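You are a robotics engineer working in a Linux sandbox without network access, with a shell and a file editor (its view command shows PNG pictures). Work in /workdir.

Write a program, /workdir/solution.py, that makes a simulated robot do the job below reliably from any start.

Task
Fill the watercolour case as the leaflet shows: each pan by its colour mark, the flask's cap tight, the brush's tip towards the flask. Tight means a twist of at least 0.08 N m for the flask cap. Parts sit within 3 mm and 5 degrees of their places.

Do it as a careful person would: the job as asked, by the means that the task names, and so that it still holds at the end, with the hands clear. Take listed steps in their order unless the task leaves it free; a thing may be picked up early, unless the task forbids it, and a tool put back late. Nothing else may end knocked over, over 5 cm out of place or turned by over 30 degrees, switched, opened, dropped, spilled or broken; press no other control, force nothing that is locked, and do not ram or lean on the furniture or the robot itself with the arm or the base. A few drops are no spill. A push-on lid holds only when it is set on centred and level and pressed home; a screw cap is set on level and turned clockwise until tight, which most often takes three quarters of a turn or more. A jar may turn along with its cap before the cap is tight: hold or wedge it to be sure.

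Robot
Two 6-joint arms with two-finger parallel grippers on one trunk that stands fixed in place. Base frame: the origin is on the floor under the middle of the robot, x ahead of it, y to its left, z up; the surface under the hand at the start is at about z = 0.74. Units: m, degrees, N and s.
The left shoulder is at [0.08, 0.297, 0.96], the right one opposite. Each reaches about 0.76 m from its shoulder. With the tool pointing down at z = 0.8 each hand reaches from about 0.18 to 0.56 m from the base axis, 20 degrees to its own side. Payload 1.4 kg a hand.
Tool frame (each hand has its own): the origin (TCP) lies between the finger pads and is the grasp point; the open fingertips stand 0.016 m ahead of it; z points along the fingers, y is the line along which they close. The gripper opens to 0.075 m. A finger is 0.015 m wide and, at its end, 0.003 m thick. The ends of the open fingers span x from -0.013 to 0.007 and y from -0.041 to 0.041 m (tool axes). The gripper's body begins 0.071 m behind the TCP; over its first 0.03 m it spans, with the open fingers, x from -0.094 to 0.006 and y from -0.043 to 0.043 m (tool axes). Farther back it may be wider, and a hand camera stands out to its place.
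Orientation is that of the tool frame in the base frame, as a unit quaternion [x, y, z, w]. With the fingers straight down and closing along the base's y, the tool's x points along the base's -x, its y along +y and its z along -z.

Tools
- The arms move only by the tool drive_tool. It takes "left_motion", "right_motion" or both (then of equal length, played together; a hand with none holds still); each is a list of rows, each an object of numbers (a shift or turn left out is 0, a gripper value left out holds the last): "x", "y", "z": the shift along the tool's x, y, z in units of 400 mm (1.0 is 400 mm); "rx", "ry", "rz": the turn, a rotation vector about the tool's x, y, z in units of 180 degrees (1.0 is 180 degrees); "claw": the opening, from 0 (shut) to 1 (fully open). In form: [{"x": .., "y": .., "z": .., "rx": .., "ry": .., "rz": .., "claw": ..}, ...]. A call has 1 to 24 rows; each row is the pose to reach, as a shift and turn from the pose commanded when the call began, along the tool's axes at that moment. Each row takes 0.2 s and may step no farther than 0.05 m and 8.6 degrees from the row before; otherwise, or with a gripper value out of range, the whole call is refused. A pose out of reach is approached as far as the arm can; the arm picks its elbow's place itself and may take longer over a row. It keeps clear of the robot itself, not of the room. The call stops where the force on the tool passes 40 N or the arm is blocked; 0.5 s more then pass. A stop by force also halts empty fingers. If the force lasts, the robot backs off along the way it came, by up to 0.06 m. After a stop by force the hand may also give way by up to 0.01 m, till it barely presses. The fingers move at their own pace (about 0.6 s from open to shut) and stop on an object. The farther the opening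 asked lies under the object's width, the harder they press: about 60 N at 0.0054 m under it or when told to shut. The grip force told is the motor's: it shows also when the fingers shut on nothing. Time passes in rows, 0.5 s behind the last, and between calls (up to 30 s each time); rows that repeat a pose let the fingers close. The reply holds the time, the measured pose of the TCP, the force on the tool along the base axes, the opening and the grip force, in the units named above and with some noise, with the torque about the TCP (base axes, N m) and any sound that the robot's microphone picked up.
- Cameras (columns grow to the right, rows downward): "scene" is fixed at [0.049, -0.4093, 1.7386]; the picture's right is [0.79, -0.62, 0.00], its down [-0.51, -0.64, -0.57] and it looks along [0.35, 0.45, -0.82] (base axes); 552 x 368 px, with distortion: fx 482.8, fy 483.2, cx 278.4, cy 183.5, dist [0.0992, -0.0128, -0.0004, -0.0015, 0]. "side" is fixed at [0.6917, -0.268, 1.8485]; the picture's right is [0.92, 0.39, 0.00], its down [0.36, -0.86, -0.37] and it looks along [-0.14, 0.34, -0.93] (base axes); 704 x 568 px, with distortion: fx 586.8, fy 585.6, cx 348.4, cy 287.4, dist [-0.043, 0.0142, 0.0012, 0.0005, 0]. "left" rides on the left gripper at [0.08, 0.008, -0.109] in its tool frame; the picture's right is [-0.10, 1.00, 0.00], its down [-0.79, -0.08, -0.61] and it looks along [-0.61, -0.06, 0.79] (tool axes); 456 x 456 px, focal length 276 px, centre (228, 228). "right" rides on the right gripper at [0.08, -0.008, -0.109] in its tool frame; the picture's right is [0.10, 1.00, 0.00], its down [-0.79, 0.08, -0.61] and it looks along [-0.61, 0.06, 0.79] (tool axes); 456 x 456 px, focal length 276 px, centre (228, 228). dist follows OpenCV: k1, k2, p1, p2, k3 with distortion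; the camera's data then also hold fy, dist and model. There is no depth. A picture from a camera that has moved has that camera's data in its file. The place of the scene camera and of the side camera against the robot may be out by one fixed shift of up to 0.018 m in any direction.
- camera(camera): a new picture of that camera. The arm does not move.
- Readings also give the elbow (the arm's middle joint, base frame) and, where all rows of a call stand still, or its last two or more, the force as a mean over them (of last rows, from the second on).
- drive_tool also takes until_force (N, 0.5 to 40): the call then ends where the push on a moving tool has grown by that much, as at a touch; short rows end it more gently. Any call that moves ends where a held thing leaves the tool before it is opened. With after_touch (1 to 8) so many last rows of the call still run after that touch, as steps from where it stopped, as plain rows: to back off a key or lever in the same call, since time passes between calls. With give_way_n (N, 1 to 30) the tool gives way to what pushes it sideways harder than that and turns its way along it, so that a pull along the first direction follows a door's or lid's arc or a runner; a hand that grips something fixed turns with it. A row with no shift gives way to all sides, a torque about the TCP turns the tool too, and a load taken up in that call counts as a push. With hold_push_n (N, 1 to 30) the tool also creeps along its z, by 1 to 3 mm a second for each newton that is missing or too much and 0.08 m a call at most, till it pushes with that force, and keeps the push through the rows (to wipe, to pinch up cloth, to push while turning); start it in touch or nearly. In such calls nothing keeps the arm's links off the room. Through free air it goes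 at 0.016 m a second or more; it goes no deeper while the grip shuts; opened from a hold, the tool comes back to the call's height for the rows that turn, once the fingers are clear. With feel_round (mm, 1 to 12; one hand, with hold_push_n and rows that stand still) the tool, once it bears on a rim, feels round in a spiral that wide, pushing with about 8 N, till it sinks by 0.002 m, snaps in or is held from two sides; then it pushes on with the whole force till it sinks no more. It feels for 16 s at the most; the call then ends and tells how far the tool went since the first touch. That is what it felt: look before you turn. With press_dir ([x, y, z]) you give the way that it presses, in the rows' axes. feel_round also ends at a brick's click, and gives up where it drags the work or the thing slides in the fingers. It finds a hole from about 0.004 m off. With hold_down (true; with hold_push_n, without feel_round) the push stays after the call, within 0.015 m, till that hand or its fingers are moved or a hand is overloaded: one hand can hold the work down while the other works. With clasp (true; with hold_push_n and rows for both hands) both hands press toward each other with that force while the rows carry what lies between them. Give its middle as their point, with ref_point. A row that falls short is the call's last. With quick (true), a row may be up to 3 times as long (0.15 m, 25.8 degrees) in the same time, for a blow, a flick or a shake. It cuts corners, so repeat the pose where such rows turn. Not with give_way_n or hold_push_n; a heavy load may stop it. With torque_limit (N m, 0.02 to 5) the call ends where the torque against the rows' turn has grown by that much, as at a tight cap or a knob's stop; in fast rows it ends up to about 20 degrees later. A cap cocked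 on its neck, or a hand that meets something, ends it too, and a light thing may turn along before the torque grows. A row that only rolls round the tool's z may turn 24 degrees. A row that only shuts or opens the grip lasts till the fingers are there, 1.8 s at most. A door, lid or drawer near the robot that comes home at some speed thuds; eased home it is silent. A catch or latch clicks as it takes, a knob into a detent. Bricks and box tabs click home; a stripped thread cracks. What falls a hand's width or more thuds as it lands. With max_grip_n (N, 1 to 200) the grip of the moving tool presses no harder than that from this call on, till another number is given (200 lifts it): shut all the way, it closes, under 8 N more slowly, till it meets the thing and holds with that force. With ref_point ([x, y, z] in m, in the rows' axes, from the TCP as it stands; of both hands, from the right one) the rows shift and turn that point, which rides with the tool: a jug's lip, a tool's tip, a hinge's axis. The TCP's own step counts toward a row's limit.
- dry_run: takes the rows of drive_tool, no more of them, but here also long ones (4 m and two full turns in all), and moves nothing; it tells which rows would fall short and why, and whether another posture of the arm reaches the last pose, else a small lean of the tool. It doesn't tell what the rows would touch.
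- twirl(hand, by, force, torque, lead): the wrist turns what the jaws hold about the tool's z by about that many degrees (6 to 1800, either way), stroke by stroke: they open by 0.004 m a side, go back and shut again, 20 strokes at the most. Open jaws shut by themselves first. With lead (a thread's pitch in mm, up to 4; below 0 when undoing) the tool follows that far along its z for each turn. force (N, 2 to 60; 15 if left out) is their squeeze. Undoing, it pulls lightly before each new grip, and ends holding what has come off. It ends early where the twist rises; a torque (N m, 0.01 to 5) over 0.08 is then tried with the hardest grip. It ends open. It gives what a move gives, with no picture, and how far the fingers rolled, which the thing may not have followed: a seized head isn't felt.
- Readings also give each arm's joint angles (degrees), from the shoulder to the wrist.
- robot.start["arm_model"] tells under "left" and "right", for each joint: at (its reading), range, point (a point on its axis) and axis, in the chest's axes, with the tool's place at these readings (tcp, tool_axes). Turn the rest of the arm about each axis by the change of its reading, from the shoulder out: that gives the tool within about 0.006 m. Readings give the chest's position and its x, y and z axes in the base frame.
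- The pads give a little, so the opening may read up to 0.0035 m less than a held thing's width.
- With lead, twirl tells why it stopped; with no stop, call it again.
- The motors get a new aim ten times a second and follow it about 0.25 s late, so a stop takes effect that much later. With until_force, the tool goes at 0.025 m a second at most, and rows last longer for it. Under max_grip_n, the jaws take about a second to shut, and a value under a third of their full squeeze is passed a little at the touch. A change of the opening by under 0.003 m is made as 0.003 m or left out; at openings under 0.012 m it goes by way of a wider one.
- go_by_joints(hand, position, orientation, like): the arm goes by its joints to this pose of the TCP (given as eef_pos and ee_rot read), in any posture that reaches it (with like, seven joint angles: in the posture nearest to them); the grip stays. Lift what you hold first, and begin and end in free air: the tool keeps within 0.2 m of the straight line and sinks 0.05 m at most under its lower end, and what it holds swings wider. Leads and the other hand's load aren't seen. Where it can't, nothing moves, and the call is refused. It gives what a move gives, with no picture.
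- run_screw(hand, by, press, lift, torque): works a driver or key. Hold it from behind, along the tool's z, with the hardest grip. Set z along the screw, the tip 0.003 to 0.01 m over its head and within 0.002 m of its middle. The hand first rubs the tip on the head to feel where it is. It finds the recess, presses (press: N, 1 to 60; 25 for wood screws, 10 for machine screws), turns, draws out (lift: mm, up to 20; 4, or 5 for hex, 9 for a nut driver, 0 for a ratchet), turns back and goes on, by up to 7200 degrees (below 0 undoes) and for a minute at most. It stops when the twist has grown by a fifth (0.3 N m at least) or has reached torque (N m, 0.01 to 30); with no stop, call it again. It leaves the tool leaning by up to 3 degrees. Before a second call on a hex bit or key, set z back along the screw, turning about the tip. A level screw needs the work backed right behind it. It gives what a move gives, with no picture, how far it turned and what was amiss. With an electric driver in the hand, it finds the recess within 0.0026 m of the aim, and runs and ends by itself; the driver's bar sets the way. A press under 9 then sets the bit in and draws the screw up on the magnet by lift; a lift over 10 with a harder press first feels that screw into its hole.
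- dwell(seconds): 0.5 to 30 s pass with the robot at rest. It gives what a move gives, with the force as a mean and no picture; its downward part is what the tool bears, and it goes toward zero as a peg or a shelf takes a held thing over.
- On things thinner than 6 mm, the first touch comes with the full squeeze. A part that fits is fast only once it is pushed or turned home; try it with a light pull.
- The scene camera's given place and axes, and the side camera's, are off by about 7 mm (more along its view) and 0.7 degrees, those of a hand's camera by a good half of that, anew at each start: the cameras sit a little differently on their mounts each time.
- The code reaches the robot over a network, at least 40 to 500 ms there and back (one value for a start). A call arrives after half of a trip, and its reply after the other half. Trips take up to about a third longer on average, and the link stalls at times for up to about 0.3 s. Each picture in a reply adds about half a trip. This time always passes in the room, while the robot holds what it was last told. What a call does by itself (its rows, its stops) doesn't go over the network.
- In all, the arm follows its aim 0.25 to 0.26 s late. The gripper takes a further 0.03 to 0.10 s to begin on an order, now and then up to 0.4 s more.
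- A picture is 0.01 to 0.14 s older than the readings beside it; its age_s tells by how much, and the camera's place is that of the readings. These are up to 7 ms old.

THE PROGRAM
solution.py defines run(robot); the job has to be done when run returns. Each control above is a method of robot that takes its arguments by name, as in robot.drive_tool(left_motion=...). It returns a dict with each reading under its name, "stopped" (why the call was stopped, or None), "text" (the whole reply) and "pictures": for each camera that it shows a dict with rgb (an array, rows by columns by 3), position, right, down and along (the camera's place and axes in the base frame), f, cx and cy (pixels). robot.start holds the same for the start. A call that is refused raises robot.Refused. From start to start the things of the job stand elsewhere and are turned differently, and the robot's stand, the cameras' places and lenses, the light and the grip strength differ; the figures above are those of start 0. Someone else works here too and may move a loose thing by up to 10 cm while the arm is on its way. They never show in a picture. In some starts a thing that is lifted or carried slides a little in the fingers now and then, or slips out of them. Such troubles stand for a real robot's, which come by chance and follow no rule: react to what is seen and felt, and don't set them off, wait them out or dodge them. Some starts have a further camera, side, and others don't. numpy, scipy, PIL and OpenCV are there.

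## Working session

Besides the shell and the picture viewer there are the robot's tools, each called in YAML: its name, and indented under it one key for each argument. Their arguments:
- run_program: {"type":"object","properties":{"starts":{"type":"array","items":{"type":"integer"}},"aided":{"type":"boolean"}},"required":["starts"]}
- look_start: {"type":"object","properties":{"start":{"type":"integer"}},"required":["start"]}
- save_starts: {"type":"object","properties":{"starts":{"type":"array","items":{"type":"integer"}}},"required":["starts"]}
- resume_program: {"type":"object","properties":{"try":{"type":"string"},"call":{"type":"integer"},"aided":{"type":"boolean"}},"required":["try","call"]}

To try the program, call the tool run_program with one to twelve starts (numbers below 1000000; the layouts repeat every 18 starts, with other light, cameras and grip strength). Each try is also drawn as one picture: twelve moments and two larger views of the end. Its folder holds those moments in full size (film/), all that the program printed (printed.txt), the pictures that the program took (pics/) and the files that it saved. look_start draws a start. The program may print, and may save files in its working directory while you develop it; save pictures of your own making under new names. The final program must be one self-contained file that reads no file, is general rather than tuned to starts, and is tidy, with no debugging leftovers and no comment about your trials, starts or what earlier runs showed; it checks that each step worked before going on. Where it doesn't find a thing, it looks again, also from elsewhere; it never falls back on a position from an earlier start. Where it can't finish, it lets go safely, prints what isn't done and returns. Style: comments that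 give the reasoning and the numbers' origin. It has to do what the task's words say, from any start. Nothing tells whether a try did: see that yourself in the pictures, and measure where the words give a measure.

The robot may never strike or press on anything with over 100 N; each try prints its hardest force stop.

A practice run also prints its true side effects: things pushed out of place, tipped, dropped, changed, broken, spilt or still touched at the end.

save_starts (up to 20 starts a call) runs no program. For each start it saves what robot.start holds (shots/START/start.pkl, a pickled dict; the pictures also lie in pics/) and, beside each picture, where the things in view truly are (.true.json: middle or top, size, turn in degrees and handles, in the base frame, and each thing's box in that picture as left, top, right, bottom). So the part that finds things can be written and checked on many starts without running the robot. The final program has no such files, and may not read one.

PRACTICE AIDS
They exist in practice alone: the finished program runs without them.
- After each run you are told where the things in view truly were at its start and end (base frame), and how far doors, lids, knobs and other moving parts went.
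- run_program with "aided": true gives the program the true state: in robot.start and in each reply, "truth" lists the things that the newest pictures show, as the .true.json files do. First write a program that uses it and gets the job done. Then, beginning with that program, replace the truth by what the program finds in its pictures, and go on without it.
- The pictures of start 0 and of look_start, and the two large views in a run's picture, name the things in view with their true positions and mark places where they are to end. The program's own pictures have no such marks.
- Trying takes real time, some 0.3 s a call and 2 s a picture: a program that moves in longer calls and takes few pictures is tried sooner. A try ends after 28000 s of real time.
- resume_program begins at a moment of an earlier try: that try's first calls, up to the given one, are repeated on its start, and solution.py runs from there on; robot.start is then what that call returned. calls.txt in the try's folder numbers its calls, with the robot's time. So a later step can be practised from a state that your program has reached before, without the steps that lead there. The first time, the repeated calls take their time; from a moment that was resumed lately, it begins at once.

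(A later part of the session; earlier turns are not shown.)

```bash
cd /workdir && cat parts/p2_vision.py parts/p3_models.py
```

```text
# ---------------------------------------------------------------- pictures and edge fitting

# Mixes of red, green and blue in which a thing stands out from what is round it.
CHANNELS = {'red': (1.0, 0.0, 0.0), 'blue': (0.0, 0.25, 0.75),
            'cold': (-1.0, 0.0, 1.0), 'crimson': (1.0, -1.3, 0.0)}


class Picture:
    """One camera picture with its lens; points are given in the camera's own frame."""

    def __init__(self, data, calibration=None):
        self.raw = np.asarray(data['rgb'])
        axes = np.array([data['right'], data['down'], data['along']], float).T
        self.given = pose(Rotation.from_matrix(axes).as_matrix(), data['position'])
        self.focal = np.array([data['f'], data.get('fy', data['f'])], float)
        self.centre = np.array([data['cx'], data['cy']], float) - 0.5     # pixel middles are whole numbers here
        self.dist = np.array(data.get('dist', np.zeros(5)), float)
        self.clear = np.ones(self.raw.shape[:2], np.uint8)               # 0 where the robot hides the view
        self._channels, self.calibration = {}, calibration
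        if calibration:
            self.q = joints_for(calibration.side, self.given @ inv(calibration.given_mount))

    @property
    def T(self):
        """The camera's true pose, as well as it is known by now."""
        return self.calibration.tool(self.q) @ self.calibration.mount

    def rgb(self):
        """Freed of the camera's own brightness and colour cast."""
        return (self.raw * self.calibration.gain).astype(np.float32)

    def channel(self, name):
        if name not in self._channels:
            self._channels[name] = (self.rgb.min(2) if name == 'white'
                                    else self.rgb @ np.array(CHANNELS[name], np.float32))
        return self._channels[name]

    def project(self, points):
        xy = points[..., :2] / np.maximum(points[..., 2:], 1e-3)
        if self.dist.any():
            k1, k2, p1, p2, k3 = self.dist
            x, y = xy[..., 0], xy[..., 1]
            r2 = np.minimum(x * x + y * y, 1.5)      # the polynomial folds back far outside the picture
            grow = 1 + r2 * (k1 + r2 * (k2 + r2 * k3))
            xy = np.stack([x * grow + 2 * p1 * x * y + p2 * (r2 + 2 * x * x),
                           y * grow + 2 * p2 * x * y + p1 * (r2 + 2 * y * y)], -1)
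        return xy * self.focal + self.centre

    def rays(self, pixels):
        pixels = np.asarray(pixels, float)
        xy = (pixels - self.centre) / self.focal
        for _ in range(6 if self.dist.any() else 0):
            xy = xy + (pixels - self.project(np.insert(xy, 2, 1.0, -1))) / self.focal
        return np.insert(xy, 2, 1.0, -1)

    def sees(self, points, border=3):
        pixels = self.project(points)
        size = np.array(self.clear.shape[::-1])
        inside = (points[..., 2] > 0.02) & (pixels >= border).all(-1) & (pixels <= size - 1 - border).all(-1)
        at = np.clip(np.rint(pixels), 0, size - 1).astype(int)
        return inside & (self.clear[at[..., 1], at[..., 0]] > 0)

    def cover(self, points, margin=2):
        """Mark the outline of a convex body as hidden."""
        hull = cv2.convexHull(np.rint(np.clip(self.project(points), -3000, 3000)).astype(np.int32))
        cv2.fillConvexPoly(self.clear, hull, 0)
        cv2.polylines(self.clear, [hull], True, 0, 2 * margin + 1)

    def without(self, bodies):
        """The same picture with these convex bodies (corners in the base frame) marked as hidden."""
        other, back = copy.copy(self), inv(self.T)
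        other.clear = self.clear.copy()
        for corners in bodies:
            if apply(back, corners)[:, 2].min() > 0.02:
                other.cover(apply(back, corners))
        return other

    def colour(self, points):
        """Median colour at those of the points that are in view, or None."""
        points = points[self.sees(points, 1)]
        return np.median(sample(self.rgb, self.project(points)[None])[0], 0) if len(points) else None


def sample(image, pixels, how=cv2.INTER_LINEAR):
    return cv2.remap(image, np.asarray(pixels, np.float32), None, how, borderMode=cv2.BORDER_REPLICATE)


SIDES = np.array([(1.0, 0, 0), (0, 1.0, 0), (-1.0, 0, 0), (0, -1.0, 0)])


def faces(out, least=0.15):
    """An upright face with this normal shows if the eye is that far in front of it for its height."""
    return out - least * UP


class Edges:
    """Points on a thing's edges, each with the edge's direction, the way to its brighter side, the
    channel in which that holds, the part it belongs to and the sides from which it can be seen."""

    def __init__(self):
        self.rows, self.boxes = [], []

    def point(self, at, along, bright, channel, part, when=()):
        self.rows.append((at, along, np.array(bright, float), channel, part, (*when, UP, UP)[:2]))

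    def line(self, a, b, bright, channel, part, when=(), step=3 * MM, trim=1.5 * MM):
        a, b = np.array(a, float), np.array(b, float)
        along, length = unit(b - a), norm(b - a) - 2 * trim
        count = max(2, int(round(length / step)))
        for s in (np.arange(count) + 0.5) / count:
            self.point(a + along * (trim + s * length), along, bright, channel, part, when)
        return self

    def side(self, centre, half, out, *look, **spacing):
        """That side of a level rectangle which lies towards out."""
        middle, reach = centre + out * (*half, 0), np.cross(UP, out) * (*half, 0)
        return self.line(middle - reach, middle + reach, *look, **spacing)

    def rectangle(self, centre, half, inside_bright, channel, part, **spacing):
        for out in SIDES:
            self.side(centre, half, out, -out if inside_bright else out, channel, part, **spacing)
        return self

    def circle(self, centre, radius, inside_bright, channel, part, count=32, when=lambda out: ()):
        for angle in np.arange(count) * 2 * np.pi / count:
            out = np.array([np.cos(angle), np.sin(angle), 0.0])
            self.point(centre + radius * out, np.cross(UP, out), -out if inside_bright else out, channel, part,
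                       when(out))
        return self

    def box(self, centre, half):
        """A solid part that can hide edges."""
        self.boxes.append((np.array(centre, float), np.array(half, float)))
        return self

    def done(self):
        self.points, self.along, self.bright, self.channels, self.parts, self.when = map(np.array, zip(*self.rows))
        return self

    def above(self, height):
        """Only the edges that still show when the thing is sunk this deep into something."""
        other = Edges()
        other.rows, other.boxes = [row for row in self.rows if row[0][2] > height], self.boxes
        return other.done()

    def unhidden(self, eye):
        """Which points can be seen from eye (in the thing's frame) past the thing's own solid parts."""
        ray = unit(eye - self.points) + 1e-9
        seen = ((self.when * ray[:, None]).sum(-1) > 0).all(1)
        for centre, half in self.boxes:
            a, b = (centre - half - self.points) / ray, (centre + half - self.points) / ray
            enter, leave = np.minimum(a, b).max(1), np.maximum(a, b).min(1)
            seen &= ~((leave > enter) & (leave > 2 * MM))
        return seen


def box_corners(centre, half):
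    return np.array(centre) + np.array(list(itertools.product((-1, 1), repeat=3))) * half


def edge_pixels(picture, T, edges):
    """For a thing at T in the camera's frame: the edge points in view, their pixels and their normals."""
    points = apply(T, edges.points)
    index = np.flatnonzero(picture.sees(points) & edges.unhidden(inv(T)[:3, 3]))
    points = points[index]
    pixels = picture.project(points)
    along = unit(picture.project(points + 0.1 * MM * edges.along[index] @ T[:3, :3].T) - pixels)
    normal = along[:, ::-1] * (1, -1)
    bright = picture.project(points + 0.1 * MM * edges.bright[index] @ T[:3, :3].T) - pixels
    return index, pixels, normal * np.where((bright * normal).sum(1) < 0, -1, 1)[:, None]


def find_steps(picture, channels, pixels, normal, reach):
    """Offset along each normal of the clearest dark-to-bright step within reach pixels, and its slope in grey
    levels a pixel. In the channel 'any', every change of colour counts."""
    offsets = np.arange(-reach - 1.0, reach + 1.01, 0.25)
    line = pixels[:, None] + offsets[:, None] * normal[:, None]
    along = (normal[:, ::-1] * (1, -1))[:, None]
    slope = np.zeros((len(line), len(offsets) - 4), np.float32)
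    for name in set(channels):
        rows, image = channels == name, picture.rgb if name == 'any' else picture.channel(name)
        profile = np.mean([sample(image, line[rows] + aside * along[rows], cv2.INTER_CUBIC) for aside in (-1, 0, 1)], 0)
        change = profile[:, 4:] - profile[:, :-4]
        slope[rows] = 0.5 * norm(change) if name == 'any' else change
    offsets, middle = offsets[3:-3], slope[:, 1:-1]
    peak = (middle >= slope[:, :-2]) & (middle > slope[:, 2:])
    best = np.argmax(np.where(peak, middle, 0) * np.exp(-0.5 * (offsets / reach) ** 2), 1)
    rows = np.arange(len(best))
    low, top, high = slope[rows, best], slope[rows, best + 1], slope[rows, best + 2]
    fine = np.clip(0.5 * (high - low) / np.maximum(2 * top - low - high, 1e-6), -1, 1)
    return offsets[best] + 0.25 * fine, np.where(peak[rows, best], top, 0)


class Fit:
    """A thing's pose T in a camera's frame. count edge points agree with it: that is share of those in
    view, and whole of those that face the camera."""

    def __init__(self, T, information=np.zeros((6, 6)), good=(), parts=(), possible=1):
        self.T, self.information = T, information
        self.count = int(np.sum(good))
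        self.share, self.whole = self.count / max(len(good), 1), self.count / possible
        self.parts = {part: (good[parts == part].sum(), (parts == part).sum()) for part in set(parts)}

    def covariance(self):
        """Errors of neighbouring edge points go together, so the formal scatter is doubled and has a floor."""
        return 4 * np.linalg.inv(self.information + np.eye(6)) + np.diag(np.repeat((0.3 * MM, 0.05 * DEG), 3) ** 2)


def fit_edges(picture, edges, T, sigma, reaches=(6, 4, 2.5, 1.5, 1.5), prior=None, least_slope=4.0):
    """Move the pose T till the model's edges lie on the picture's. sigma tells how far (shift and turn, in
    the thing's axes) the pose may plausibly lie from the prior. Blur and shade make bright things look a
    fraction of a pixel larger or smaller, which must not pass for nearness: that is a seventh unknown."""
    prior, bloom = T if prior is None else prior, 0.0
    stiffness = np.diag(1 / np.square(np.r_[sigma, 0.15]))
    for reach in reaches:
        index, pixels, normal = edge_pixels(picture, T, edges)
        if len(index) < 8:
            return Fit(T)
        offset, slope = find_steps(picture, edges.channels[index], pixels, normal, reach)
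        goal, points = pixels + offset[:, None] * normal, edges.points[index]
        trust = np.clip(slope / (4 * least_slope), 0, 1) * (slope > least_slope)
        noise = max(0.25, reach / 4 - 0.15)        # pixels; a quarter pixel is the scatter on a clean edge
        for _ in range(4):
            pixels = picture.project(apply(T, points))
            miss = ((goal - pixels) * normal).sum(1) - bloom
            moves = [np.broadcast_to(e, points.shape) for e in np.eye(3)] + [np.cross(e, points) for e in np.eye(3)]
            J = np.stack([((picture.project(apply(T, points + 1e-6 * move)) - pixels) * normal).sum(1) / 1e-6
                          for move in moves] + [np.ones(len(points))], 1)
            weight = trust / (1 + (miss / (1.5 * noise)) ** 2) ** 2 / noise ** 2
            information = J.T @ (J * weight[:, None])
            step = np.linalg.solve(information + stiffness,
                                   J.T @ (weight * miss) + stiffness @ np.r_[to_vec(inv(T) @ prior), -bloom])
            T, bloom = T @ from_vec(step[:6]), bloom + step[6]
    good = (slope > least_slope) & (abs(miss) < 0.8)
    information = information[:6, :6] - np.outer(information[6, :6], information[6, :6]) / (information + stiffness)[6, 6]
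    return Fit(T, information, good, edges.parts[index], max(edges.unhidden(inv(T)[:3, 3]).sum(), len(index)))


def slope_spectra(picture, channel, grid, size):
    """The picture laid out flat on this grid of points, as the spectra of its slopes and of where it is seen."""
    seen = cv2.erode(picture.sees(grid).astype(np.float32), np.ones((3, 3)))
    pixels_per_cell = norm(grid[0, 1] - grid[0, 0]) * picture.focal[0] / np.median(grid[seen > 0, 2] if seen.any() else 1)
    view = sample(cv2.GaussianBlur(picture.channel(channel), (0, 0), max(0.3, 0.4 * pixels_per_cell)), picture.project(grid))
    view = cv2.GaussianBlur(view, (0, 0), 0.7)
    slope = np.dstack([cv2.Sobel(view, cv2.CV_32F, 1, 0), cv2.Sobel(view, cv2.CV_32F, 0, 1)]) / 8
    # Slopes saturate at a few times the pictures' grain, so that the light hardly matters; a point that
    # is in view and finds no slope counts against the pose.
    field = np.dstack([slope / (norm(slope)[..., None] + 4.0), np.full_like(seen, -0.2)]) * seen[..., None]
    return [cv2.dft(np.pad(layer, (0, size - len(grid)))) for layer in cv2.split(field)]


def search_edges(picture, kind, T, span, yaws, keep):
    """The best few poses within span of T in its own plane. The picture is laid out flat at the height of
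    each of the thing's top faces, and the slopes in it are matched with that face's edges for each yaw."""
    edges, cell = kind.edges, kind.cell
    arm, half = int(norm(edges.points[:, :2]).max() / cell) + 2, int(span / cell) + 1
    ticks = np.arange(-arm - half, arm + half + 1) * cell
    size, scores = cv2.getOptimalDFTSize(len(ticks)), np.zeros((len(yaws), 2 * half + 1, 2 * half + 1), np.float32)
    for top, channel in kind.tops.items():
        use = (abs(edges.points[:, 2] - top) < 0.4 * MM) & (edges.bright[:, 2] == 0)
        points, bright = edges.points[use] / cell, unit(edges.bright[use])
        spectra = slope_spectra(picture, channel, apply(T, np.stack(np.broadcast_arrays(ticks, ticks[:, None], top), -1)), size)
        for yaw, score in zip(yaws, scores):
            R = turn('z', yaw)[:2, :2]
            at, weight = points[:, :2] @ R.T + arm, np.insert(bright[:, :2] @ R.T, 2, 1.0, 1) / len(points)
            stencil = np.zeros((3, size, size), np.float32)
            for corner in itertools.product((0, 1), repeat=2):
                cells = np.floor(at).astype(int) + corner
                np.add.at(stencil, (slice(None), cells[:, 1], cells[:, 0]), weight.T * np.prod(1 - abs(at - cells), 1))
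            product = sum(cv2.mulSpectrums(a, cv2.dft(b), 0, conjB=True) for a, b in zip(spectra, stencil))
            score += cv2.idft(product, flags=cv2.DFT_SCALE | cv2.DFT_REAL_OUTPUT)[:len(score), :len(score)]
    score, best_yaw, found = scores.max(0), scores.argmax(0), []
    while len(found) < keep and score.max() > 0.08:
        row, column = np.unravel_index(score.argmax(), score.shape)
        found.append(T @ flat((column - half) * cell, (row - half) * cell, 0, yaws[best_yaw[row, column]]))
        cv2.circle(score, (int(column), int(row)), int(10 * MM / cell), 0, -1)
    return found


# ---------------------------------------------------------------- the kit, measured in close pictures
# Each thing's frame has its origin under its middle, on the surface that it stands on.

TABLE = 0.74

CASE_HALF, CASE_INNER, FLOOR, RIM = (125 * MM, 85 * MM), (117.9 * MM, 77.9 * MM), 12.4 * MM, 20 * MM
SOCKET, SOCKET_HALF, SOCKET_INNER, SOCKET_TOP = (88 * MM, 30 * MM), (21.5 * MM,) * 2, (16.5 * MM,) * 2, 23.9 * MM

INSERT_HALF, PLATE = (80 * MM, 54 * MM), 6 * MM
POCKETS = [(x * MM, y * MM) for y in (25, -25) for x in (-54, -18, 18, 54)]      # in the leaflet's order
POCKET_HALF = (11 * MM, 16.5 * MM)
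MARK_Y, MARK_HALF = 48 * MM, (10.5 * MM, 4 * MM)
INSERT_PLACE = shift(-30 * MM, 18 * MM, FLOOR)            # where its holes lie over the pins
HOLES, HOLE_RADIUS = [(-36 * MM, -1 * MM), (70 * MM, 3 * MM)], 3.1 * MM
TAB_HALF, TAB_TOP = (4 * MM, 12 * MM), 22 * MM

PAN_HALF, PAN_RIM, PAN_TOP, PAINT_HALF = (10.5 * MM, 16 * MM), 14 * MM, 15 * MM, (9.1 * MM, 14.5 * MM)
BAND_HALF, BAND_FOOT, BAND_TOP = (10.6 * MM, 16.1 * MM), 7.2 * MM, 13.2 * MM
FLASK_HALF, SHOULDER, FLASK_TOP, NECK_RADIUS, MOUTH_RADIUS = (16 * MM,) * 2, 38 * MM, 48 * MM, 10.4 * MM, 7.2 * MM
CAP_RADIUS, CAP_TOP, THREAD = 14.5 * MM, 14 * MM, 6 * MM       # set on, the cap is two turns above the shoulder

# The brush's frame lies on its axis, halfway along it, with x towards the tip.
BRUSH_PLACE, CRADLES = shift(-17 * MM, -58 * MM, 24 * MM), (-54.5 * MM, 11.7 * MM)
BRUSH_HALF, HANDLE_END, FERRULE_END, BRUSH_ON_REST = (77.5 * MM, 5 * MM), 27.8 * MM, 52 * MM, 17 * MM


def add_walls(edges, centre, outer, inner, top, part, step):
    """The insides of four walls on the case's floor; upright faces are darker than level ones."""
    for out in SIDES:
        edges.side((*centre, top), inner, out, UP, 'red', part, [faces(-out)], step=step)
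        edges.side((*centre, FLOOR), inner, out, -out, 'red', part, [faces(-out)], step=step, trim=3 * MM)
        half = np.where(out[:2], np.subtract(outer, inner) / 2, outer)
        edges.box((*(centre + out[:2] * np.add(outer, inner) / 2), (top + FLOOR) / 2), (*half, (top - FLOOR) / 2))


def case_edges():
    edges = Edges().rectangle((0, 0, RIM), CASE_HALF, True, 'red', 'rim', step=6 * MM, trim=7 * MM)
    add_walls(edges, (0, 0), CASE_HALF, CASE_INNER, RIM, 'walls', 8 * MM)
    add_walls(edges, SOCKET, SOCKET_HALF, SOCKET_INNER, SOCKET_TOP, 'socket', 3 * MM)
    for out in SIDES:
        edges.side((0, 0, 2.7 * MM), CASE_HALF, out, UP, 'red', 'foot', [faces(out)], step=12 * MM, trim=7 * MM)
        edges.side((*SOCKET, SOCKET_TOP), SOCKET_HALF, out, UP, 'red', 'socket', [faces(out)], trim=3 * MM)
        edges.side((*SOCKET, FLOOR), SOCKET_HALF, out, out, 'red', 'socket', [faces(out)], trim=3 * MM)
    return edges.done()


def insert_edges():
    edges = Edges().rectangle((0, 0, PLATE), INSERT_HALF, True, 'blue', 'outline', trim=6 * MM, step=4 * MM)
    for x, y in POCKETS:
        edges.rectangle((x, y, PLATE), POCKET_HALF, False, 'blue', 'pockets', step=4 * MM)
        edges.rectangle((x, np.sign(y) * MARK_Y, PLATE + 0.3 * MM), MARK_HALF, False, 'white', 'marks', step=4 * MM)
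    for x, y in HOLES:
        edges.circle((x, y, PLATE), HOLE_RADIUS, False, 'blue', 'holes', 12)
    return edges.box((0, 0, (TAB_TOP + PLATE) / 2), (TAB_HALF[0] + MM, TAB_HALF[1] + MM, (TAB_TOP - PLATE) / 2 + MM)).done()


def pan_edges():
    """The paint stands 1 mm proud of a white rim; below that a painted band runs round the white body."""
    edges, spacing = Edges(), dict(trim=2 * MM, step=2.5 * MM)
    for out in SIDES:
        edges.side((0, 0, PAN_RIM), PAINT_HALF, out, out, 'white', 'paint', [out], **spacing)
        edges.side((0, 0, BAND_TOP), BAND_HALF, out, UP - out, 'white', 'rim', [out], **spacing)
        edges.side((0, 0, PAN_TOP), PAINT_HALF, out, out, 'white', 'paint', [-out, out + 0.8 * UP], **spacing)
        edges.side((0, 0, PAN_RIM), PAN_HALF, out, -out, 'white', 'rim', [-out, out + 0.8 * UP], **spacing)
        edges.side((0, 0, PAN_RIM), PAN_HALF, out, -out, 'any', 'rim', [-out - 0.8 * UP], **spacing)
        edges.side((0, 0, BAND_FOOT), BAND_HALF, out, -UP, 'white', 'band', [faces(out, 0.35)], **spacing)
        edges.side((0, 0, 1 * MM), PAN_HALF, out, UP, 'white', 'foot', [faces(out, 0.35)], **spacing)
    return edges.done()


def flask_edges():
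    """Mostly the outline: the side towards the camera is darker than the shoulder only in a steep view."""
    edges = Edges()
    for out in SIDES:
        shoulder = (0, 0, SHOULDER), FLASK_HALF, out, -out
        edges.side(*shoulder, 'cold', 'shoulder', [-out], trim=3 * MM)
        edges.side(*shoulder, 'blue', 'shoulder', [out, 0.45 * UP - out], trim=3 * MM)
        edges.side((0, 0, 1.3 * MM), FLASK_HALF, out, UP, 'cold', 'body', [faces(out)], trim=3 * MM)
        for aside in (np.cross(UP, out), np.cross(out, UP)):
            corner = (out + aside) * FLASK_HALF[0]
            edges.line(corner + 4 * MM * UP, corner + 34 * MM * UP, -aside - out, 'cold', 'body', [faces(out), -aside])
    edges.circle(FLASK_TOP * UP, MOUTH_RADIUS, False, 'blue', 'neck', 24)
    edges.circle(FLASK_TOP * UP, NECK_RADIUS, True, 'blue', 'neck', 24, lambda out: [faces(out), 0.45 * UP - out])
    return edges.box((0, 0, 43 * MM), (9 * MM, 9 * MM, 4 * MM)).done()


def cap_edges():
    """The outline only: on the near side the top's edge and the ribs' upper ends look alike. The smooth
    top is 0.5 mm narrower than the ribs, and dark where the hand shades it."""
    edges = Edges().circle(CAP_TOP * UP, CAP_RADIUS - 0.5 * MM, True, 'any', 'top', 48, lambda out: [0.2 * UP - out])
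    return edges.circle(0 * UP, CAP_RADIUS - 0.2 * MM, True, 'white', 'foot', 48, lambda out: [faces(out, 0.3)]).done()


def brush_edges():
    """As seen from along its z; the handle tapers over its last 14 mm to a radius of 2.7 mm. Its flanks
    are shaded, so that it looks 0.3 mm a side thinner than it is."""
    edges, end, radius = Edges(), BRUSH_HALF[0], BRUSH_HALF[1] - 0.3 * MM
    for s in (1, -1):
        edges.line((14 * MM - end, s * radius, 0), (HANDLE_END, s * radius, 0), (0, -s, 0), 'crimson', 'handle', step=4 * MM)
        edges.line((-end, s * 2.7 * MM, 0), (14 * MM - end, s * radius, 0), (0, -s, 0), 'crimson', 'handle')
    across = dict(step=0.5 * MM, trim=0)
    edges.line((HANDLE_END, -2 * MM, 4.8 * MM), (HANDLE_END, 2 * MM, 4.8 * MM), (-1, 0, 0), 'crimson', 'ferrule', **across)
    edges.line((FERRULE_END, -2 * MM, 4.3 * MM), (FERRULE_END, 2 * MM, 4.3 * MM), (-1, 0, 0), 'white', 'ferrule', **across)
    return edges.line((-end, -MM, 2.5 * MM), (-end, MM, 2.5 * MM), (1, 0, 0), 'crimson', 'end', **across).done()


def finger_edges(gap):
    """The fingers' outlines against a bright ground, in the tool's frame."""
    edges = Edges()
    for s in (1, -1):
        def at(x, out, z):
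            return np.array([x * MM, s * (gap / 2 + out * MM), z * MM])
        back = [at(6, 3.4, 12.5), at(6, 5.7, -1), at(6, 7.7, -12), at(6, 10.6, -19), at(6, 16.4, -33)]
        for a, b in zip(back, back[1:]):
            edges.line(a, b, (0, s, 0), 'red', 'back', (), 1.5 * MM, 0)
        edges.line(at(-6, 0.1, 15.8), at(-25.5, 0.55, -4.1), (0, -s, 0), 'red', 'face', (), 1.5 * MM, 0)
        edges.line(at(5.5, 0.6, 16.2), at(5.5, 1.6, 16.2), (1, 0, 1), 'red', 'tip', (), 0.3 * MM, 0)
    edges.done().when[:] = -UP            # the camera is behind the tips
    return edges


def finger_hulls(gap):
    """Each finger as two convex pieces: a triangular plate, straight on the camera's side, that thickens upward."""
    sections = [(16.5, -6, 3), (-15, -36, 8.5), (-71, -88, 32)]          # z, x of the slanted edge, thickness
    return [np.array([(x * MM, s * (gap / 2 + out * MM), z * MM) for z, far, thick in pair
                      for x, out in ((6.5, 0), (6.5, thick), (far, 0), (far, 3))])
            for s in (1, -1) for pair in zip(sections, sections[1:])]


class Kind:
    """A kind of thing: its edges, its size, the boxes that fingers must keep off, how it is searched for
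    (the height and channel of each top face, and the cell size) and after which turn it looks the same. A part named
    as telling shows which end is which."""

    def __init__(self, edges, half, height, solids, tops, cell, period=np.pi, telling=None):
        self.edges, self.half, self.height = edges, np.array(half), height
        self.solids = solids or [((0, 0, height / 2), (*half, height / 2))]
        self.tops, self.cell, self.period, self.telling = tops, cell, period, telling
        ticks = [np.linspace(-h, h, 2 + int(h / (6 * MM))) for h in half]
        self.footprint = np.array(list(itertools.product(*ticks, [0.0])))

    def yaws(self, span):
        """Turns within span either way, so close that no edge is more than a cell off."""
        step = 1.5 * self.cell / norm(self.half)
        count = int(min(span, self.period / 2) / step + 0.5)
        return np.arange(-count, count + 1) * step


CASE_SOLIDS = (case_edges().boxes + [((x, BRUSH_PLACE[1, 3], 18 * MM), (3 * MM, 8 * MM, 6.3 * MM)) for x in CRADLES]
               + [(apply(INSERT_PLACE, (*hole, 6 * MM)), (2.6 * MM, 2.6 * MM, 6 * MM)) for hole in HOLES])
TAB_SOLID = ((0, 0, (TAB_TOP + PLATE) / 2), (*TAB_HALF, (TAB_TOP - PLATE) / 2))
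FLASK_SOLIDS = [((0, 0, SHOULDER / 2), (*FLASK_HALF, SHOULDER / 2)), ((0, 0, FLASK_TOP / 2), (9 * MM, 9 * MM, FLASK_TOP / 2))]
# The brush's rest, in the frame of the brush that lies on it: a plate and two notched blocks.
REST_SOLIDS = [(np.array(centre) * MM, np.array(half) * MM) for centre, half in (
    ((-8, 0, -14.5), (45, 16, 2.5)), ((-41, 0, -7), (3, 9, 6)), ((25, 0, -7), (3, 9, 6)))]

CASE = Kind(case_edges(), CASE_HALF, SOCKET_TOP, CASE_SOLIDS, {RIM: 'red'}, 4 * MM, telling='socket')
INSERT = Kind(insert_edges(), INSERT_HALF, PLATE, [TAB_SOLID], {PLATE: 'white'}, 2.5 * MM, telling='holes')
PAN = Kind(pan_edges(), PAN_HALF, PAN_TOP, None, {PAN_RIM: 'white'}, 1 * MM)
FLASK = Kind(flask_edges(), FLASK_HALF, FLASK_TOP, FLASK_SOLIDS, {SHOULDER: 'cold', FLASK_TOP: 'blue'}, 1.5 * MM, np.pi / 2)
CAP = Kind(cap_edges(), (CAP_RADIUS,) * 2, CAP_TOP, None, {CAP_TOP: 'white'}, 1.5 * MM, 1e-9)
BRUSH = Kind(brush_edges(), BRUSH_HALF, BRUSH_HALF[1], [((0, 0, 0), (*BRUSH_HALF, BRUSH_HALF[1]))],
             {0.0: 'crimson', 4.8 * MM: 'crimson'}, 2 * MM, 2 * np.pi, 'ferrule')
REST = Kind(None, (53 * MM, 16 * MM), 0.0, REST_SOLIDS, None, None)
```

```bash
cd /workdir && cat parts/p5_find.py
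```

```text
# ---------------------------------------------------------------- finding things

# The paints as the hand cameras show them, against a grey table, in the leaflet's order.
PAINTS = {'yellow': (215, 182, 42), 'orange': (200, 105, 42), 'red': (185, 55, 55), 'purple': (132, 75, 166),
          'blue': (55, 85, 172), 'green': (58, 132, 62), 'brown': (98, 62, 42), 'black': (48, 48, 51)}
TABLE_GREY = 70.0
KINDS = {'case': CASE, 'insert': INSERT, 'flask': FLASK, 'cap': CAP, 'brush': BRUSH, 'rest': REST,
         **dict.fromkeys(PAINTS, PAN)}


def patch(centre, half):
    return np.array([(centre[0] + x * half[0], centre[1] + y * half[1], centre[2])
                     for x in (-1, -0.5, 0, 0.5, 1) for y in (-1, -0.5, 0, 0.5, 1)])


def paint_distances(colour):
    """How unlike each paint a colour is. Shade scales a paint by a quarter or so, glare adds white to it."""
    distances = []
    for paint in np.array(list(PAINTS.values()), float):
        scatter = np.eye(3) * (4 + 0.04 * norm(paint)) ** 2 + np.outer(paint, paint) * 0.22 ** 2 + 25.0 ** 2
        distances.append((colour - paint) @ np.linalg.solve(scatter, colour - paint))
    return np.sqrt(distances)


def looks_right(picture, kind, fit):
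    """Whether the thing inside the fitted edges has the colour of its kind; a pan's paint is noted."""
    spots = {CASE: patch((0, 0, FLOOR), (0.11, 0.07)), INSERT: patch((0, 0, PLATE), (0.072, 0.005)),
             PAN: patch((0, 0, PAN_TOP), (0.006, 0.011)), FLASK: patch((0, 0, SHOULDER), (0.014, 0.014)),
             CAP: patch((0, 0, CAP_TOP), (0.008, 0.008)), BRUSH: patch((-0.02, 0, 0), (0.04, 0.003))}[kind]
    if kind is CASE:       # the floor may be covered by the insert, the rim never is
        spots = CASE.edges.points[CASE.edges.parts == 'rim'] * (0.97, 0.96, 1)
    colour = picture.colour(apply(fit.T, spots))
    if colour is None:
        return False
    red, green, blue = fit.colour = colour
    if kind is PAN:
        fit.unlike = dict(zip(PAINTS, paint_distances(colour)))
        return min(fit.unlike.values()) < 4
    white = colour.min() > max(0.68 * colour.max(), 70)
    return {CASE: red > 1.45 * blue, INSERT: white, CAP: white, FLASK: blue > 1.15 * red,
            BRUSH: red > 1.45 * green and green < 1.3 * blue}[kind]


def is_named(name, fit):
    """Whether a pan's paint is about as like that one as any other."""
    return name not in PAINTS or fit.unlike[name] < min(fit.unlike.values()) + 1.2


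def facing(T):
    """The brush's frame rolled so that its z points to the camera: it looks the same from all sides."""
    eye = inv(T)[:3, 3]
    return T @ turn('x', np.arctan2(-eye[1], eye[2]))


def fit_thing(picture, kind, T, slack=(8 * MM, 0.2), unsure=None, reaches=(4, 2.5, 1.5, 1.5)):
    """Fit a thing near T (camera frame). slack is the doubt about its place and turn in its own plane,
    unsure that about its height and tilt, which by default is the camera's own."""
    height, tilt = unsure or ((1.5 * MM, 0.5 * DEG) if picture.calibration.known else (15 * MM, 3 * DEG))
    sigma = np.array([slack[0], slack[0], height, tilt, tilt, slack[1]])
    if kind is BRUSH:
        T = facing(T)
    fit = fit_edges(picture, kind.edges, T, sigma, reaches)
    fit.world = picture.T @ fit.T
    if kind is BRUSH:
        axis = fit.world[:3, 0]
        fit.world = flat(*fit.world[:3, 3], np.arctan2(axis[1], axis[0])) @ turn('y', -np.arcsin(axis[2]))
        fit.T = inv(picture.T) @ fit.world
    return fit


def agrees(fit, part, least=4):
    good, count = fit.parts.get(part, (0, 0))
    return good >= max(least, 0.6 * count)


def fit_either_way(picture, kind, T, **options):
    """The outlines of the case and the insert fit both ways round; the socket or the holes tell which is right."""
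    fit = fit_thing(picture, kind, T, **options)
    if kind in (CASE, INSERT):
        twin = fit_thing(picture, kind, fit.T @ turn('z', np.pi))
        fit = max(fit, twin, key=lambda f: np.dot(f.parts.get(kind.telling, (0, 0)), (2, -1)))
    least = 12 if kind is BRUSH else 4          # each end of the ferrule has 8 points, and one alone can deceive
    return fit if not kind.telling or agrees(fit, kind.telling, least) else Fit(T)


def spot(picture, kind, guess, span, turns=np.pi, keep=2):
    """All convincing fits of that kind within span and turns of the guess (base frame), the best first."""
    big, mount, fits = kind in (CASE, INSERT), picture.calibration.mount, []
    fitter = fit_either_way if turns > np.pi / 2 else fit_thing
    reaches = (10, 6, 4, 2.5, 1.5, 1.5)[0 if big else 3 if kind is PAN else 1:]       # a pan's edges lie close together
    # Till an arm's errors are known, its tool may be tilted by more than a fit bridges.
    tilts = (0, -4 * DEG, 4 * DEG) if kind is CASE and not picture.calibration.known else (0,)
    for tilt in itertools.product(tilts, repeat=2):
        camera = picture.T @ inv(mount) @ from_vec((0, 0, 0, *tilt, 0)) @ mount
        starts = search_edges(picture, kind, inv(camera) @ guess, span, kind.yaws(turns), keep)
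        fits += [fitter(picture, kind, T, reaches=reaches) for T in starts]
        if not starts or any(fit.share > 0.9 for fit in fits):
            break
    fits = [fit for fit in fits if fit.share > 0.7 and fit.whole > (0.25 if big or kind is BRUSH else 0.6)]
    return sorted((fit for fit in fits if looks_right(picture, kind, fit)), key=lambda fit: -fit.count * fit.share)


def spot_askew(picture, kind, guess, span, turns):
    """The same for a thing that may be tilted, or some millimetres higher or lower than the guess."""
    long, top = kind in (INSERT, BRUSH), shift(z=min(kind.tops))
    tips = [np.eye(4)] + [turn(axis, s * angle * DEG) for axis in 'xy' for s in (1, -1) for angle in ((5, 11) if long else (12, 28))]
    options = dict(slack=(6 * MM, 0.1), unsure=(6 * MM, 6 * DEG), reaches=(8, 5, 2.5, 1.5, 1.5) if long else (4, 2.5, 1.5, 1.5))
    fitter = fit_either_way if turns > np.pi / 2 else fit_thing
    fits = [fitter(picture, kind, inv(picture.T) @ guess, **options)]
    for T in search_edges(picture, kind, inv(picture.T) @ level(guess), span, kind.yaws(turns), 2 + int(span / 0.015)):
        fits += [fitter(picture, kind, T @ top @ tip @ inv(top), **options) for tip in tips]
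    fits = [fit for fit in fits if fit.share > 0.6 and fit.whole > (0.25 if long else 0.5)]
    return sorted((fit for fit in fits if looks_right(picture, kind, fit)), key=lambda fit: -fit.count * fit.share)


def viewpoints(hand, target, heights, row=125):
    """Poses within easy reach from which the target shows at that row, above the fingertips. They keep
    short of x = 0.62 m, as the leaflet stands behind the things. Each comes with a cost."""
    found = []
    for height, swing, lean, side_lean in itertools.product(
            heights, np.arange(-70, 71, 17.5) * DEG, np.arange(0, 38, 7.5) * DEG, (-14 * DEG, 0, 14 * DEG)):
        T = tool_pose((0, 0, height), hand.azimuth(target) + swing, lean, side_lean)
        camera = T @ hand.calibration.mount
        ray = camera[:3, :3] @ (0, (row - 228) / 276, 1)
        distance = (target[2] - camera[2, 3]) / ray[2]
        T[:2, 3] = target[:2] - (camera[:3, 3] + distance * ray)[:2]
        if hand.margin(T) > 10 * DEG and 0.15 < T[0, 3] < 0.62 and hand.outward * T[1, 3] > -0.17:
            found.append((distance + 0.15 * (lean + abs(side_lean)) + 0.05 * abs(swing), T))
    return sorted(found, key=lambda entry: entry[0])


class Scene:
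    """Both hands, and where each thing was last seen."""

    HIGH = 1.0         # from this height a pan is 15 pixels wide, and eight views cover an arm's reach
    SCAN = [(50, 0.25, 0), (5, 0.25, 0), (-40, 0.25, 0), (-45, 0.38, 10), (-5, 0.38, 10), (35, 0.38, 10),
            (15, 0.5, 24), (-25, 0.5, 24)]        # azimuth outward, distance from the arm's base, lean

    def __init__(self, robot):
        self.hands = [Hand(robot, 'left'), Hand(robot, 'right')]
        self.at, self.case_moves = {}, 0
        self.placed = set()          # the things that sit in their places, and so go where the case goes
        self.fallen = set()          # the things that may lie tilted, or on something else
        self.places = {'insert': INSERT_PLACE, **{name: INSERT_PLACE @ shift(*xy) for name, xy in zip(PAINTS, POCKETS)},
                       'flask': shift(*SOCKET, FLOOR), 'cap': shift(*SOCKET, FLOOR + SHOULDER), 'brush': BRUSH_PLACE}

    def set_case(self, T):
        self.at['case'] = level(T)
        self.at.update({name: self.at['case'] @ self.places[name] for name in self.placed})

    def bodies(self, *but):
        """Corners of what may hide the case or the insert."""
        found = []
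        for name, T in self.at.items():
            kind = KINDS[name]
            if name not in (*but, 'case', 'rest'):
                found += [apply(T, box_corners(*solid)) for solid in kind.solids]
                found += [apply(T, box_corners((0, 0, PLATE / 2), (*kind.half, PLATE / 2)))] * (kind is INSERT)
        return found

    def post(self, hand, azimuth, distance, lean=0):
        heading = hand.outward * azimuth * DEG
        p = ARM_BASE[hand.side][:2] + distance * np.array([np.cos(heading), np.sin(heading)])
        return tool_pose((*p, self.HIGH), heading, lean * DEG)

    def use(self, hand):
        """Get the other hand out of the way."""
        for other in self.hands:
            rest = self.post(other, *self.SCAN[0])
            if other is not hand and norm(other.pose[:3, 3] - rest[:3, 3]) > 0.04:
                other.travel(rest, TABLE + 0.14)

    def nearer(self, name):
        return min(self.hands, key=lambda hand: norm(self.at[name][:2, 3] - ARM_BASE[hand.side][:2]))

    def scan(self, swing=0):
        """Pictures of the whole table. Most of what they show is its dark grey top, which sets each
        camera's brightness and colour balance."""
        pictures = []
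        for hand in self.hands[::-1]:
            self.use(hand)
            for azimuth, distance, lean in self.SCAN:
                hand.travel(self.post(hand, azimuth + swing, distance, lean), TABLE + 0.14, Hand.FULL_GAP)
                pictures.append(hand.look())
            own = [picture.raw[:180:4, ::4] for picture in pictures[-len(self.SCAN):]]
            hand.calibration.gain = TABLE_GREY / np.median(own, (0, 1, 2))
        return pictures

    @staticmethod
    def sightings(pictures, kind, z=TABLE):
        """Fits of that kind anywhere on the table in these pictures, the best first."""
        fits = []
        for picture in pictures:
            ray = picture.T[:3, :3] @ picture.rays((228, 130))
            middle = picture.T[:3, 3] + ray * (z - picture.T[2, 3]) / ray[2]
            for fit in spot(picture, kind, flat(*middle, 0), 0.3, keep=10 if kind is PAN else 3):
                fit.quality = fit.share * fit.whole - norm(fit.T[:3, 3])
                if 0.12 < fit.world[0, 3] < 0.83 and abs(fit.world[1, 3]) < 0.72:       # farther out are the leaflet's drawings
                    fits.append(fit)
        return sorted(fits, key=lambda f: -f.quality)

    def note(self, pictures, names):
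        """Take the places of these things from a scan; those that it doesn't show are forgotten."""
        for name in names:
            self.at.pop(name, None)
        for name in ('case', 'insert', 'flask', 'cap', 'brush'):
            if name in names:
                fits = self.sightings(pictures, KINDS[name], TABLE + BRUSH_ON_REST * (name == 'brush'))
                for fit in [fit for fit in fits if not self.taken(name, fit)][:1]:
                    self.at[name] = level(fit.world)
        if 'brush' in self.at:
            self.at.setdefault('rest', self.at['brush'])
        wanted = [name for name in PAINTS if name in names]
        if wanted:
            groups = []          # the sightings of one pan each
            for fit in self.sightings(pictures, PAN):
                same = [group for group in groups if norm(group[0].world[:2, 3] - fit.world[:2, 3]) < 0.022]
                if same:
                    same[0].append(fit)
                elif not self.taken(wanted[0], fit):
                    groups.append([fit])
            # Glare makes a paint look like another in one view or two, but no two pans have the same.
            cost = np.array([[np.mean(np.sort([fit.unlike[name] for fit in group])[:2]) for name in wanted]
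                             for group in groups]).reshape(-1, len(wanted))
            quality = np.array([group[0].quality for group in groups])[:, None]
            for k, n in zip(*linear_sum_assignment(np.minimum(cost, 5) - 3 * quality)):
                if cost[k, n] < 3.5:
                    self.at[wanted[n]] = level(groups[k][0].world)

    def taken(self, name, fit):
        """Whether another small thing is known to be where this fit is."""
        return any(norm(T[:2, 3] - fit.world[:2, 3]) < 0.015 for other, T in self.at.items()
                   if other != name and KINDS[other] in (PAN, FLASK, CAP))

    def see_case(self, picture, span=0.04):
        """Find the case in the picture, also where it has been pushed aside."""
        fits = spot(picture.without(self.bodies()), CASE, self.at['case'], span, 8 * DEG, 4)
        if not fits:
            fits = spot(picture, CASE, self.at['case'], 0.15)
            self.case_moves += bool(fits)
        if fits:
            self.set_case(flat(*fits[0].world[:2, 3], TABLE, yaw_of(fits[0].world)))
        return fits[0] if fits else None

    def view_case(self, hand):
        """A look at the whole case, where it was or else anywhere."""
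        self.use(hand)
        for _, T in viewpoints(hand, self.at['case'][:3, 3], TABLE + np.array([0.17, 0.24]))[:40:13]:
            hand.travel(T, gap=Hand.FULL_GAP)
            if self.see_case(hand.look()):
                return True
        for fit in self.sightings(self.scan(), CASE)[:1]:
            self.set_case(flat(*fit.world[:2, 3], TABLE, yaw_of(fit.world)))
            self.case_moves += 1
            return True
        return False

    def learn_from_case(self, hand, picture):
        fit = self.see_case(picture)
        if not fit or fit.share < 0.8:
            return False
        hand.calibration.views.append((picture.q, fit, self.case_moves))
        hand.calibration.solve()
        self.set_case(flat(*(picture.T @ fit.T)[:2, 3], TABLE, yaw_of(picture.T @ fit.T)))
        return True

    def calibrate(self):
        """Each hand looks at the case in postures as unlike as may be. The nearer one goes first and
        tells the other where the case is, so that both work in the same frame."""
        first = self.nearer('case')
        for hand in sorted(self.hands, key=lambda hand: hand is not first):
            self.use(hand)
            if hand is not first and first.calibration.known:
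                hand.calibration.anchors[self.case_moves] = self.at['case']
            views = viewpoints(hand, self.at['case'][:3, 3], TABLE + np.array([0.11, 0.17, 0.24]))
            if not views:
                continue
            choices = [T for cost, T in views if cost < views[0][0] + 0.2]
            q = joints_for(hand.side, np.array(choices)) * (1, 1, 0.7, 0.7, 1, 0.3)
            wanted, chosen, missed = 4 if hand.calibration.known else 7, [0], []
            while len(chosen) < 2 * wanted:
                chosen.append(norm(q[:, None] - q[chosen]).min(1).argmax())
            for k in chosen[:1] + sorted(chosen[1:wanted], key=lambda k: q[k, 5]) + chosen[wanted:]:
                hand.travel(choices[k], gap=Hand.FULL_GAP)
                picture = hand.look()
                if self.learn_from_case(hand, picture):
                    wanted -= 1 + sum(self.learn_from_case(hand, earlier) for earlier in missed)
                    missed = []
                else:
                    missed.append(picture)
                if wanted <= 0:
                    break
            if hand.calibration.known:
                self.see_fingers(hand)

    def see_fingers(self, hand, gap=0.035):
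        """The dark fingers show best in front of the case's bright floor; they tell where the camera sits."""
        outline = box_corners((0, 0, RIM), (*CASE_INNER, 0))

        def spill(T):
            """How far the fingers reach beyond the floor, as the camera sees it."""
            eye, points = (apply(inv(self.at['case']) @ T, p) for p in (hand.calibration.mount[:3, 3], finger_edges(gap).points))
            behind = eye + (points - eye) * (RIM - eye[2]) / (points - eye)[:, 2:]
            return (abs(behind[:, :2]) - CASE_INNER).max()

        views = viewpoints(hand, self.at['case'][:3, 3], TABLE + np.array([0.1, 0.13, 0.17]), row=235)
        for _, T in sorted(views, key=lambda view: view[0] + 10 * max(spill(view[1]), -0.02))[:12:4]:
            hand.travel(T, gap=gap)
            picture = hand.look()
            picture.clear[:] = 0
            floor = picture.project(apply(inv(picture.T) @ self.at['case'], outline))
            cv2.fillConvexPoly(picture.clear, cv2.convexHull(np.rint(floor).astype(np.int32)), 1)
            fit = fit_edges(picture, finger_edges(hand.gap), inv(hand.calibration.mount),
                            np.repeat((5 * MM, 0.4 * DEG), 3), (10, 6, 3, 1.5, 1.5))
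            if fit.share > 0.8 and fit.count > 70 and agrees(fit, 'tip'):
                fit.information += np.diag(np.repeat((0, (0.2 * DEG) ** -2), 3))
                hand.calibration.fingers = fit
                hand.calibration.solve()
                return

    def survey(self):
        """Find everything, and learn the arms' errors on the way."""
        names = [name for name in KINDS if name != 'rest']
        for swing in (0, 20, -20):
            pictures = self.scan(swing)
            if 'case' not in self.at:
                self.note(pictures, ['case'])
            if 'case' in self.at:
                if not any(hand.calibration.known for hand in self.hands):
                    self.calibrate()
                self.note(pictures, [name for name in names if name not in self.at])
            if all(name in self.at for name in names):
                break

    def see_base(self, picture, place, hidden=()):
        """Bring the case's pose up to date from a close picture, by whichever of case and insert tells
        better where that place in it is. They have 0.5 mm of play between them."""
        found = []
        for name in ('case', 'insert') if 'insert' in self.placed else ('case',):
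            view = picture.without(self.bodies(*(['insert'] if name == 'insert' else [])) + list(hidden))
            guesses = search_edges(view, KINDS[name], inv(picture.T) @ self.at[name], 0.02, KINDS[name].yaws(4 * DEG), 1)
            for T in [inv(picture.T) @ self.at[name]] + guesses:
                fit = fit_thing(view, KINDS[name], T, reaches=(8, 5, 2.5, 1.5, 1.5))
                if fit.share > 0.7 and fit.count >= 25:
                    offset = inv(INSERT_PLACE) if name == 'insert' else np.eye(4)
                    J = adjoint(inv(offset @ place))[:2]
                    on_insert = abs(place[:2, 3] - INSERT_PLACE[:2, 3]).max() < 0.06
                    doubt = np.sqrt(np.trace(J @ fit.covariance() @ J.T)) + 0.5 * MM * ((name == 'insert') != on_insert)
                    found.append((doubt / fit.share ** 2, level(fit.world @ offset)))
        doubt, T = min(found, key=lambda entry: entry[0], default=(np.inf, None))
        if doubt < 3 * MM:
            self.set_case(T)
        return doubt < 3 * MM

    def see(self, picture, name, span, turns):
        """Update the place of a loose thing from this picture."""
        kind = KINDS[name]
        for fit in spot(picture, kind, level(self.at[name]), span, turns, 2 + int(span / 0.02)):
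            if is_named(name, fit) and (span < 0.03 or not self.taken(name, fit)):
                self.at[name] = level(fit.world)
                if kind is BRUSH and fit.world[2, 3] > TABLE + BRUSH_ON_REST - 5 * MM:
                    self.at['rest'] = self.at[name]
                return True
        return False

    def see_askew(self, picture, name, span, turns):
        """The same for a fallen thing. Far from where it was, it may lie on the table or on the case's things."""
        kind, near = KINDS[name], self.at[name]
        rest = TABLE + BRUSH_HALF[1] * (kind is BRUSH)
        guesses = [near] if span < 0.03 else [flat(*near[:2, 3], rest + rise, yaw_of(near)) for rise in (0, FLOOR, RIM + 4 * MM)]
        fits = [fit for guess in guesses for fit in spot_askew(picture, kind, guess, span, turns)]
        for fit in sorted(fits, key=lambda fit: -fit.count * fit.share):
            others = [T for other, T in self.at.items() if other != name and KINDS[other] is kind]
            if is_named(name, fit) and all(norm(T[:3, 3] - fit.world[:3, 3]) > 0.01 for T in others):
                self.at[name] = fit.world
                self.fallen.add(name)
                if tilt_of(fit.world) < 6 * DEG and fit.world[2, 3] < rest + 5 * MM:      # flat on the table after all
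                    self.at[name] = flat(*fit.world[:2, 3], rest, yaw_of(fit.world))
                    self.fallen.discard(name)
                return True
        return False

    def search(self, name):
        """Look for a thing that is no longer where it was: round that place, then on the whole table and in the case."""
        for around in (name, 'case'):
            if around in self.at:
                self.at[name] = self.at[around]
                hand = self.nearer(name)
                self.use(hand)
                for _, T in viewpoints(hand, np.array([*self.at[name][:2, 3], TABLE]), TABLE + np.array([0.13, 0.19]))[:45:15]:
                    hand.travel(T, gap=Hand.FULL_GAP)
                    picture = hand.look()
                    if around == 'case' or name in self.fallen:
                        self.see_base(picture, inv(self.at['case']) @ self.at[name])
                    elif self.see(picture, name, 0.16, np.pi):
                        return True
                    if self.see_askew(picture, name, 0.12, np.pi):
                        return True
            if around == name:
                self.note(self.scan(20), [name])
                if name in self.at:
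                    self.fallen.discard(name)
                    return True
        del self.at[name]
        return False
```

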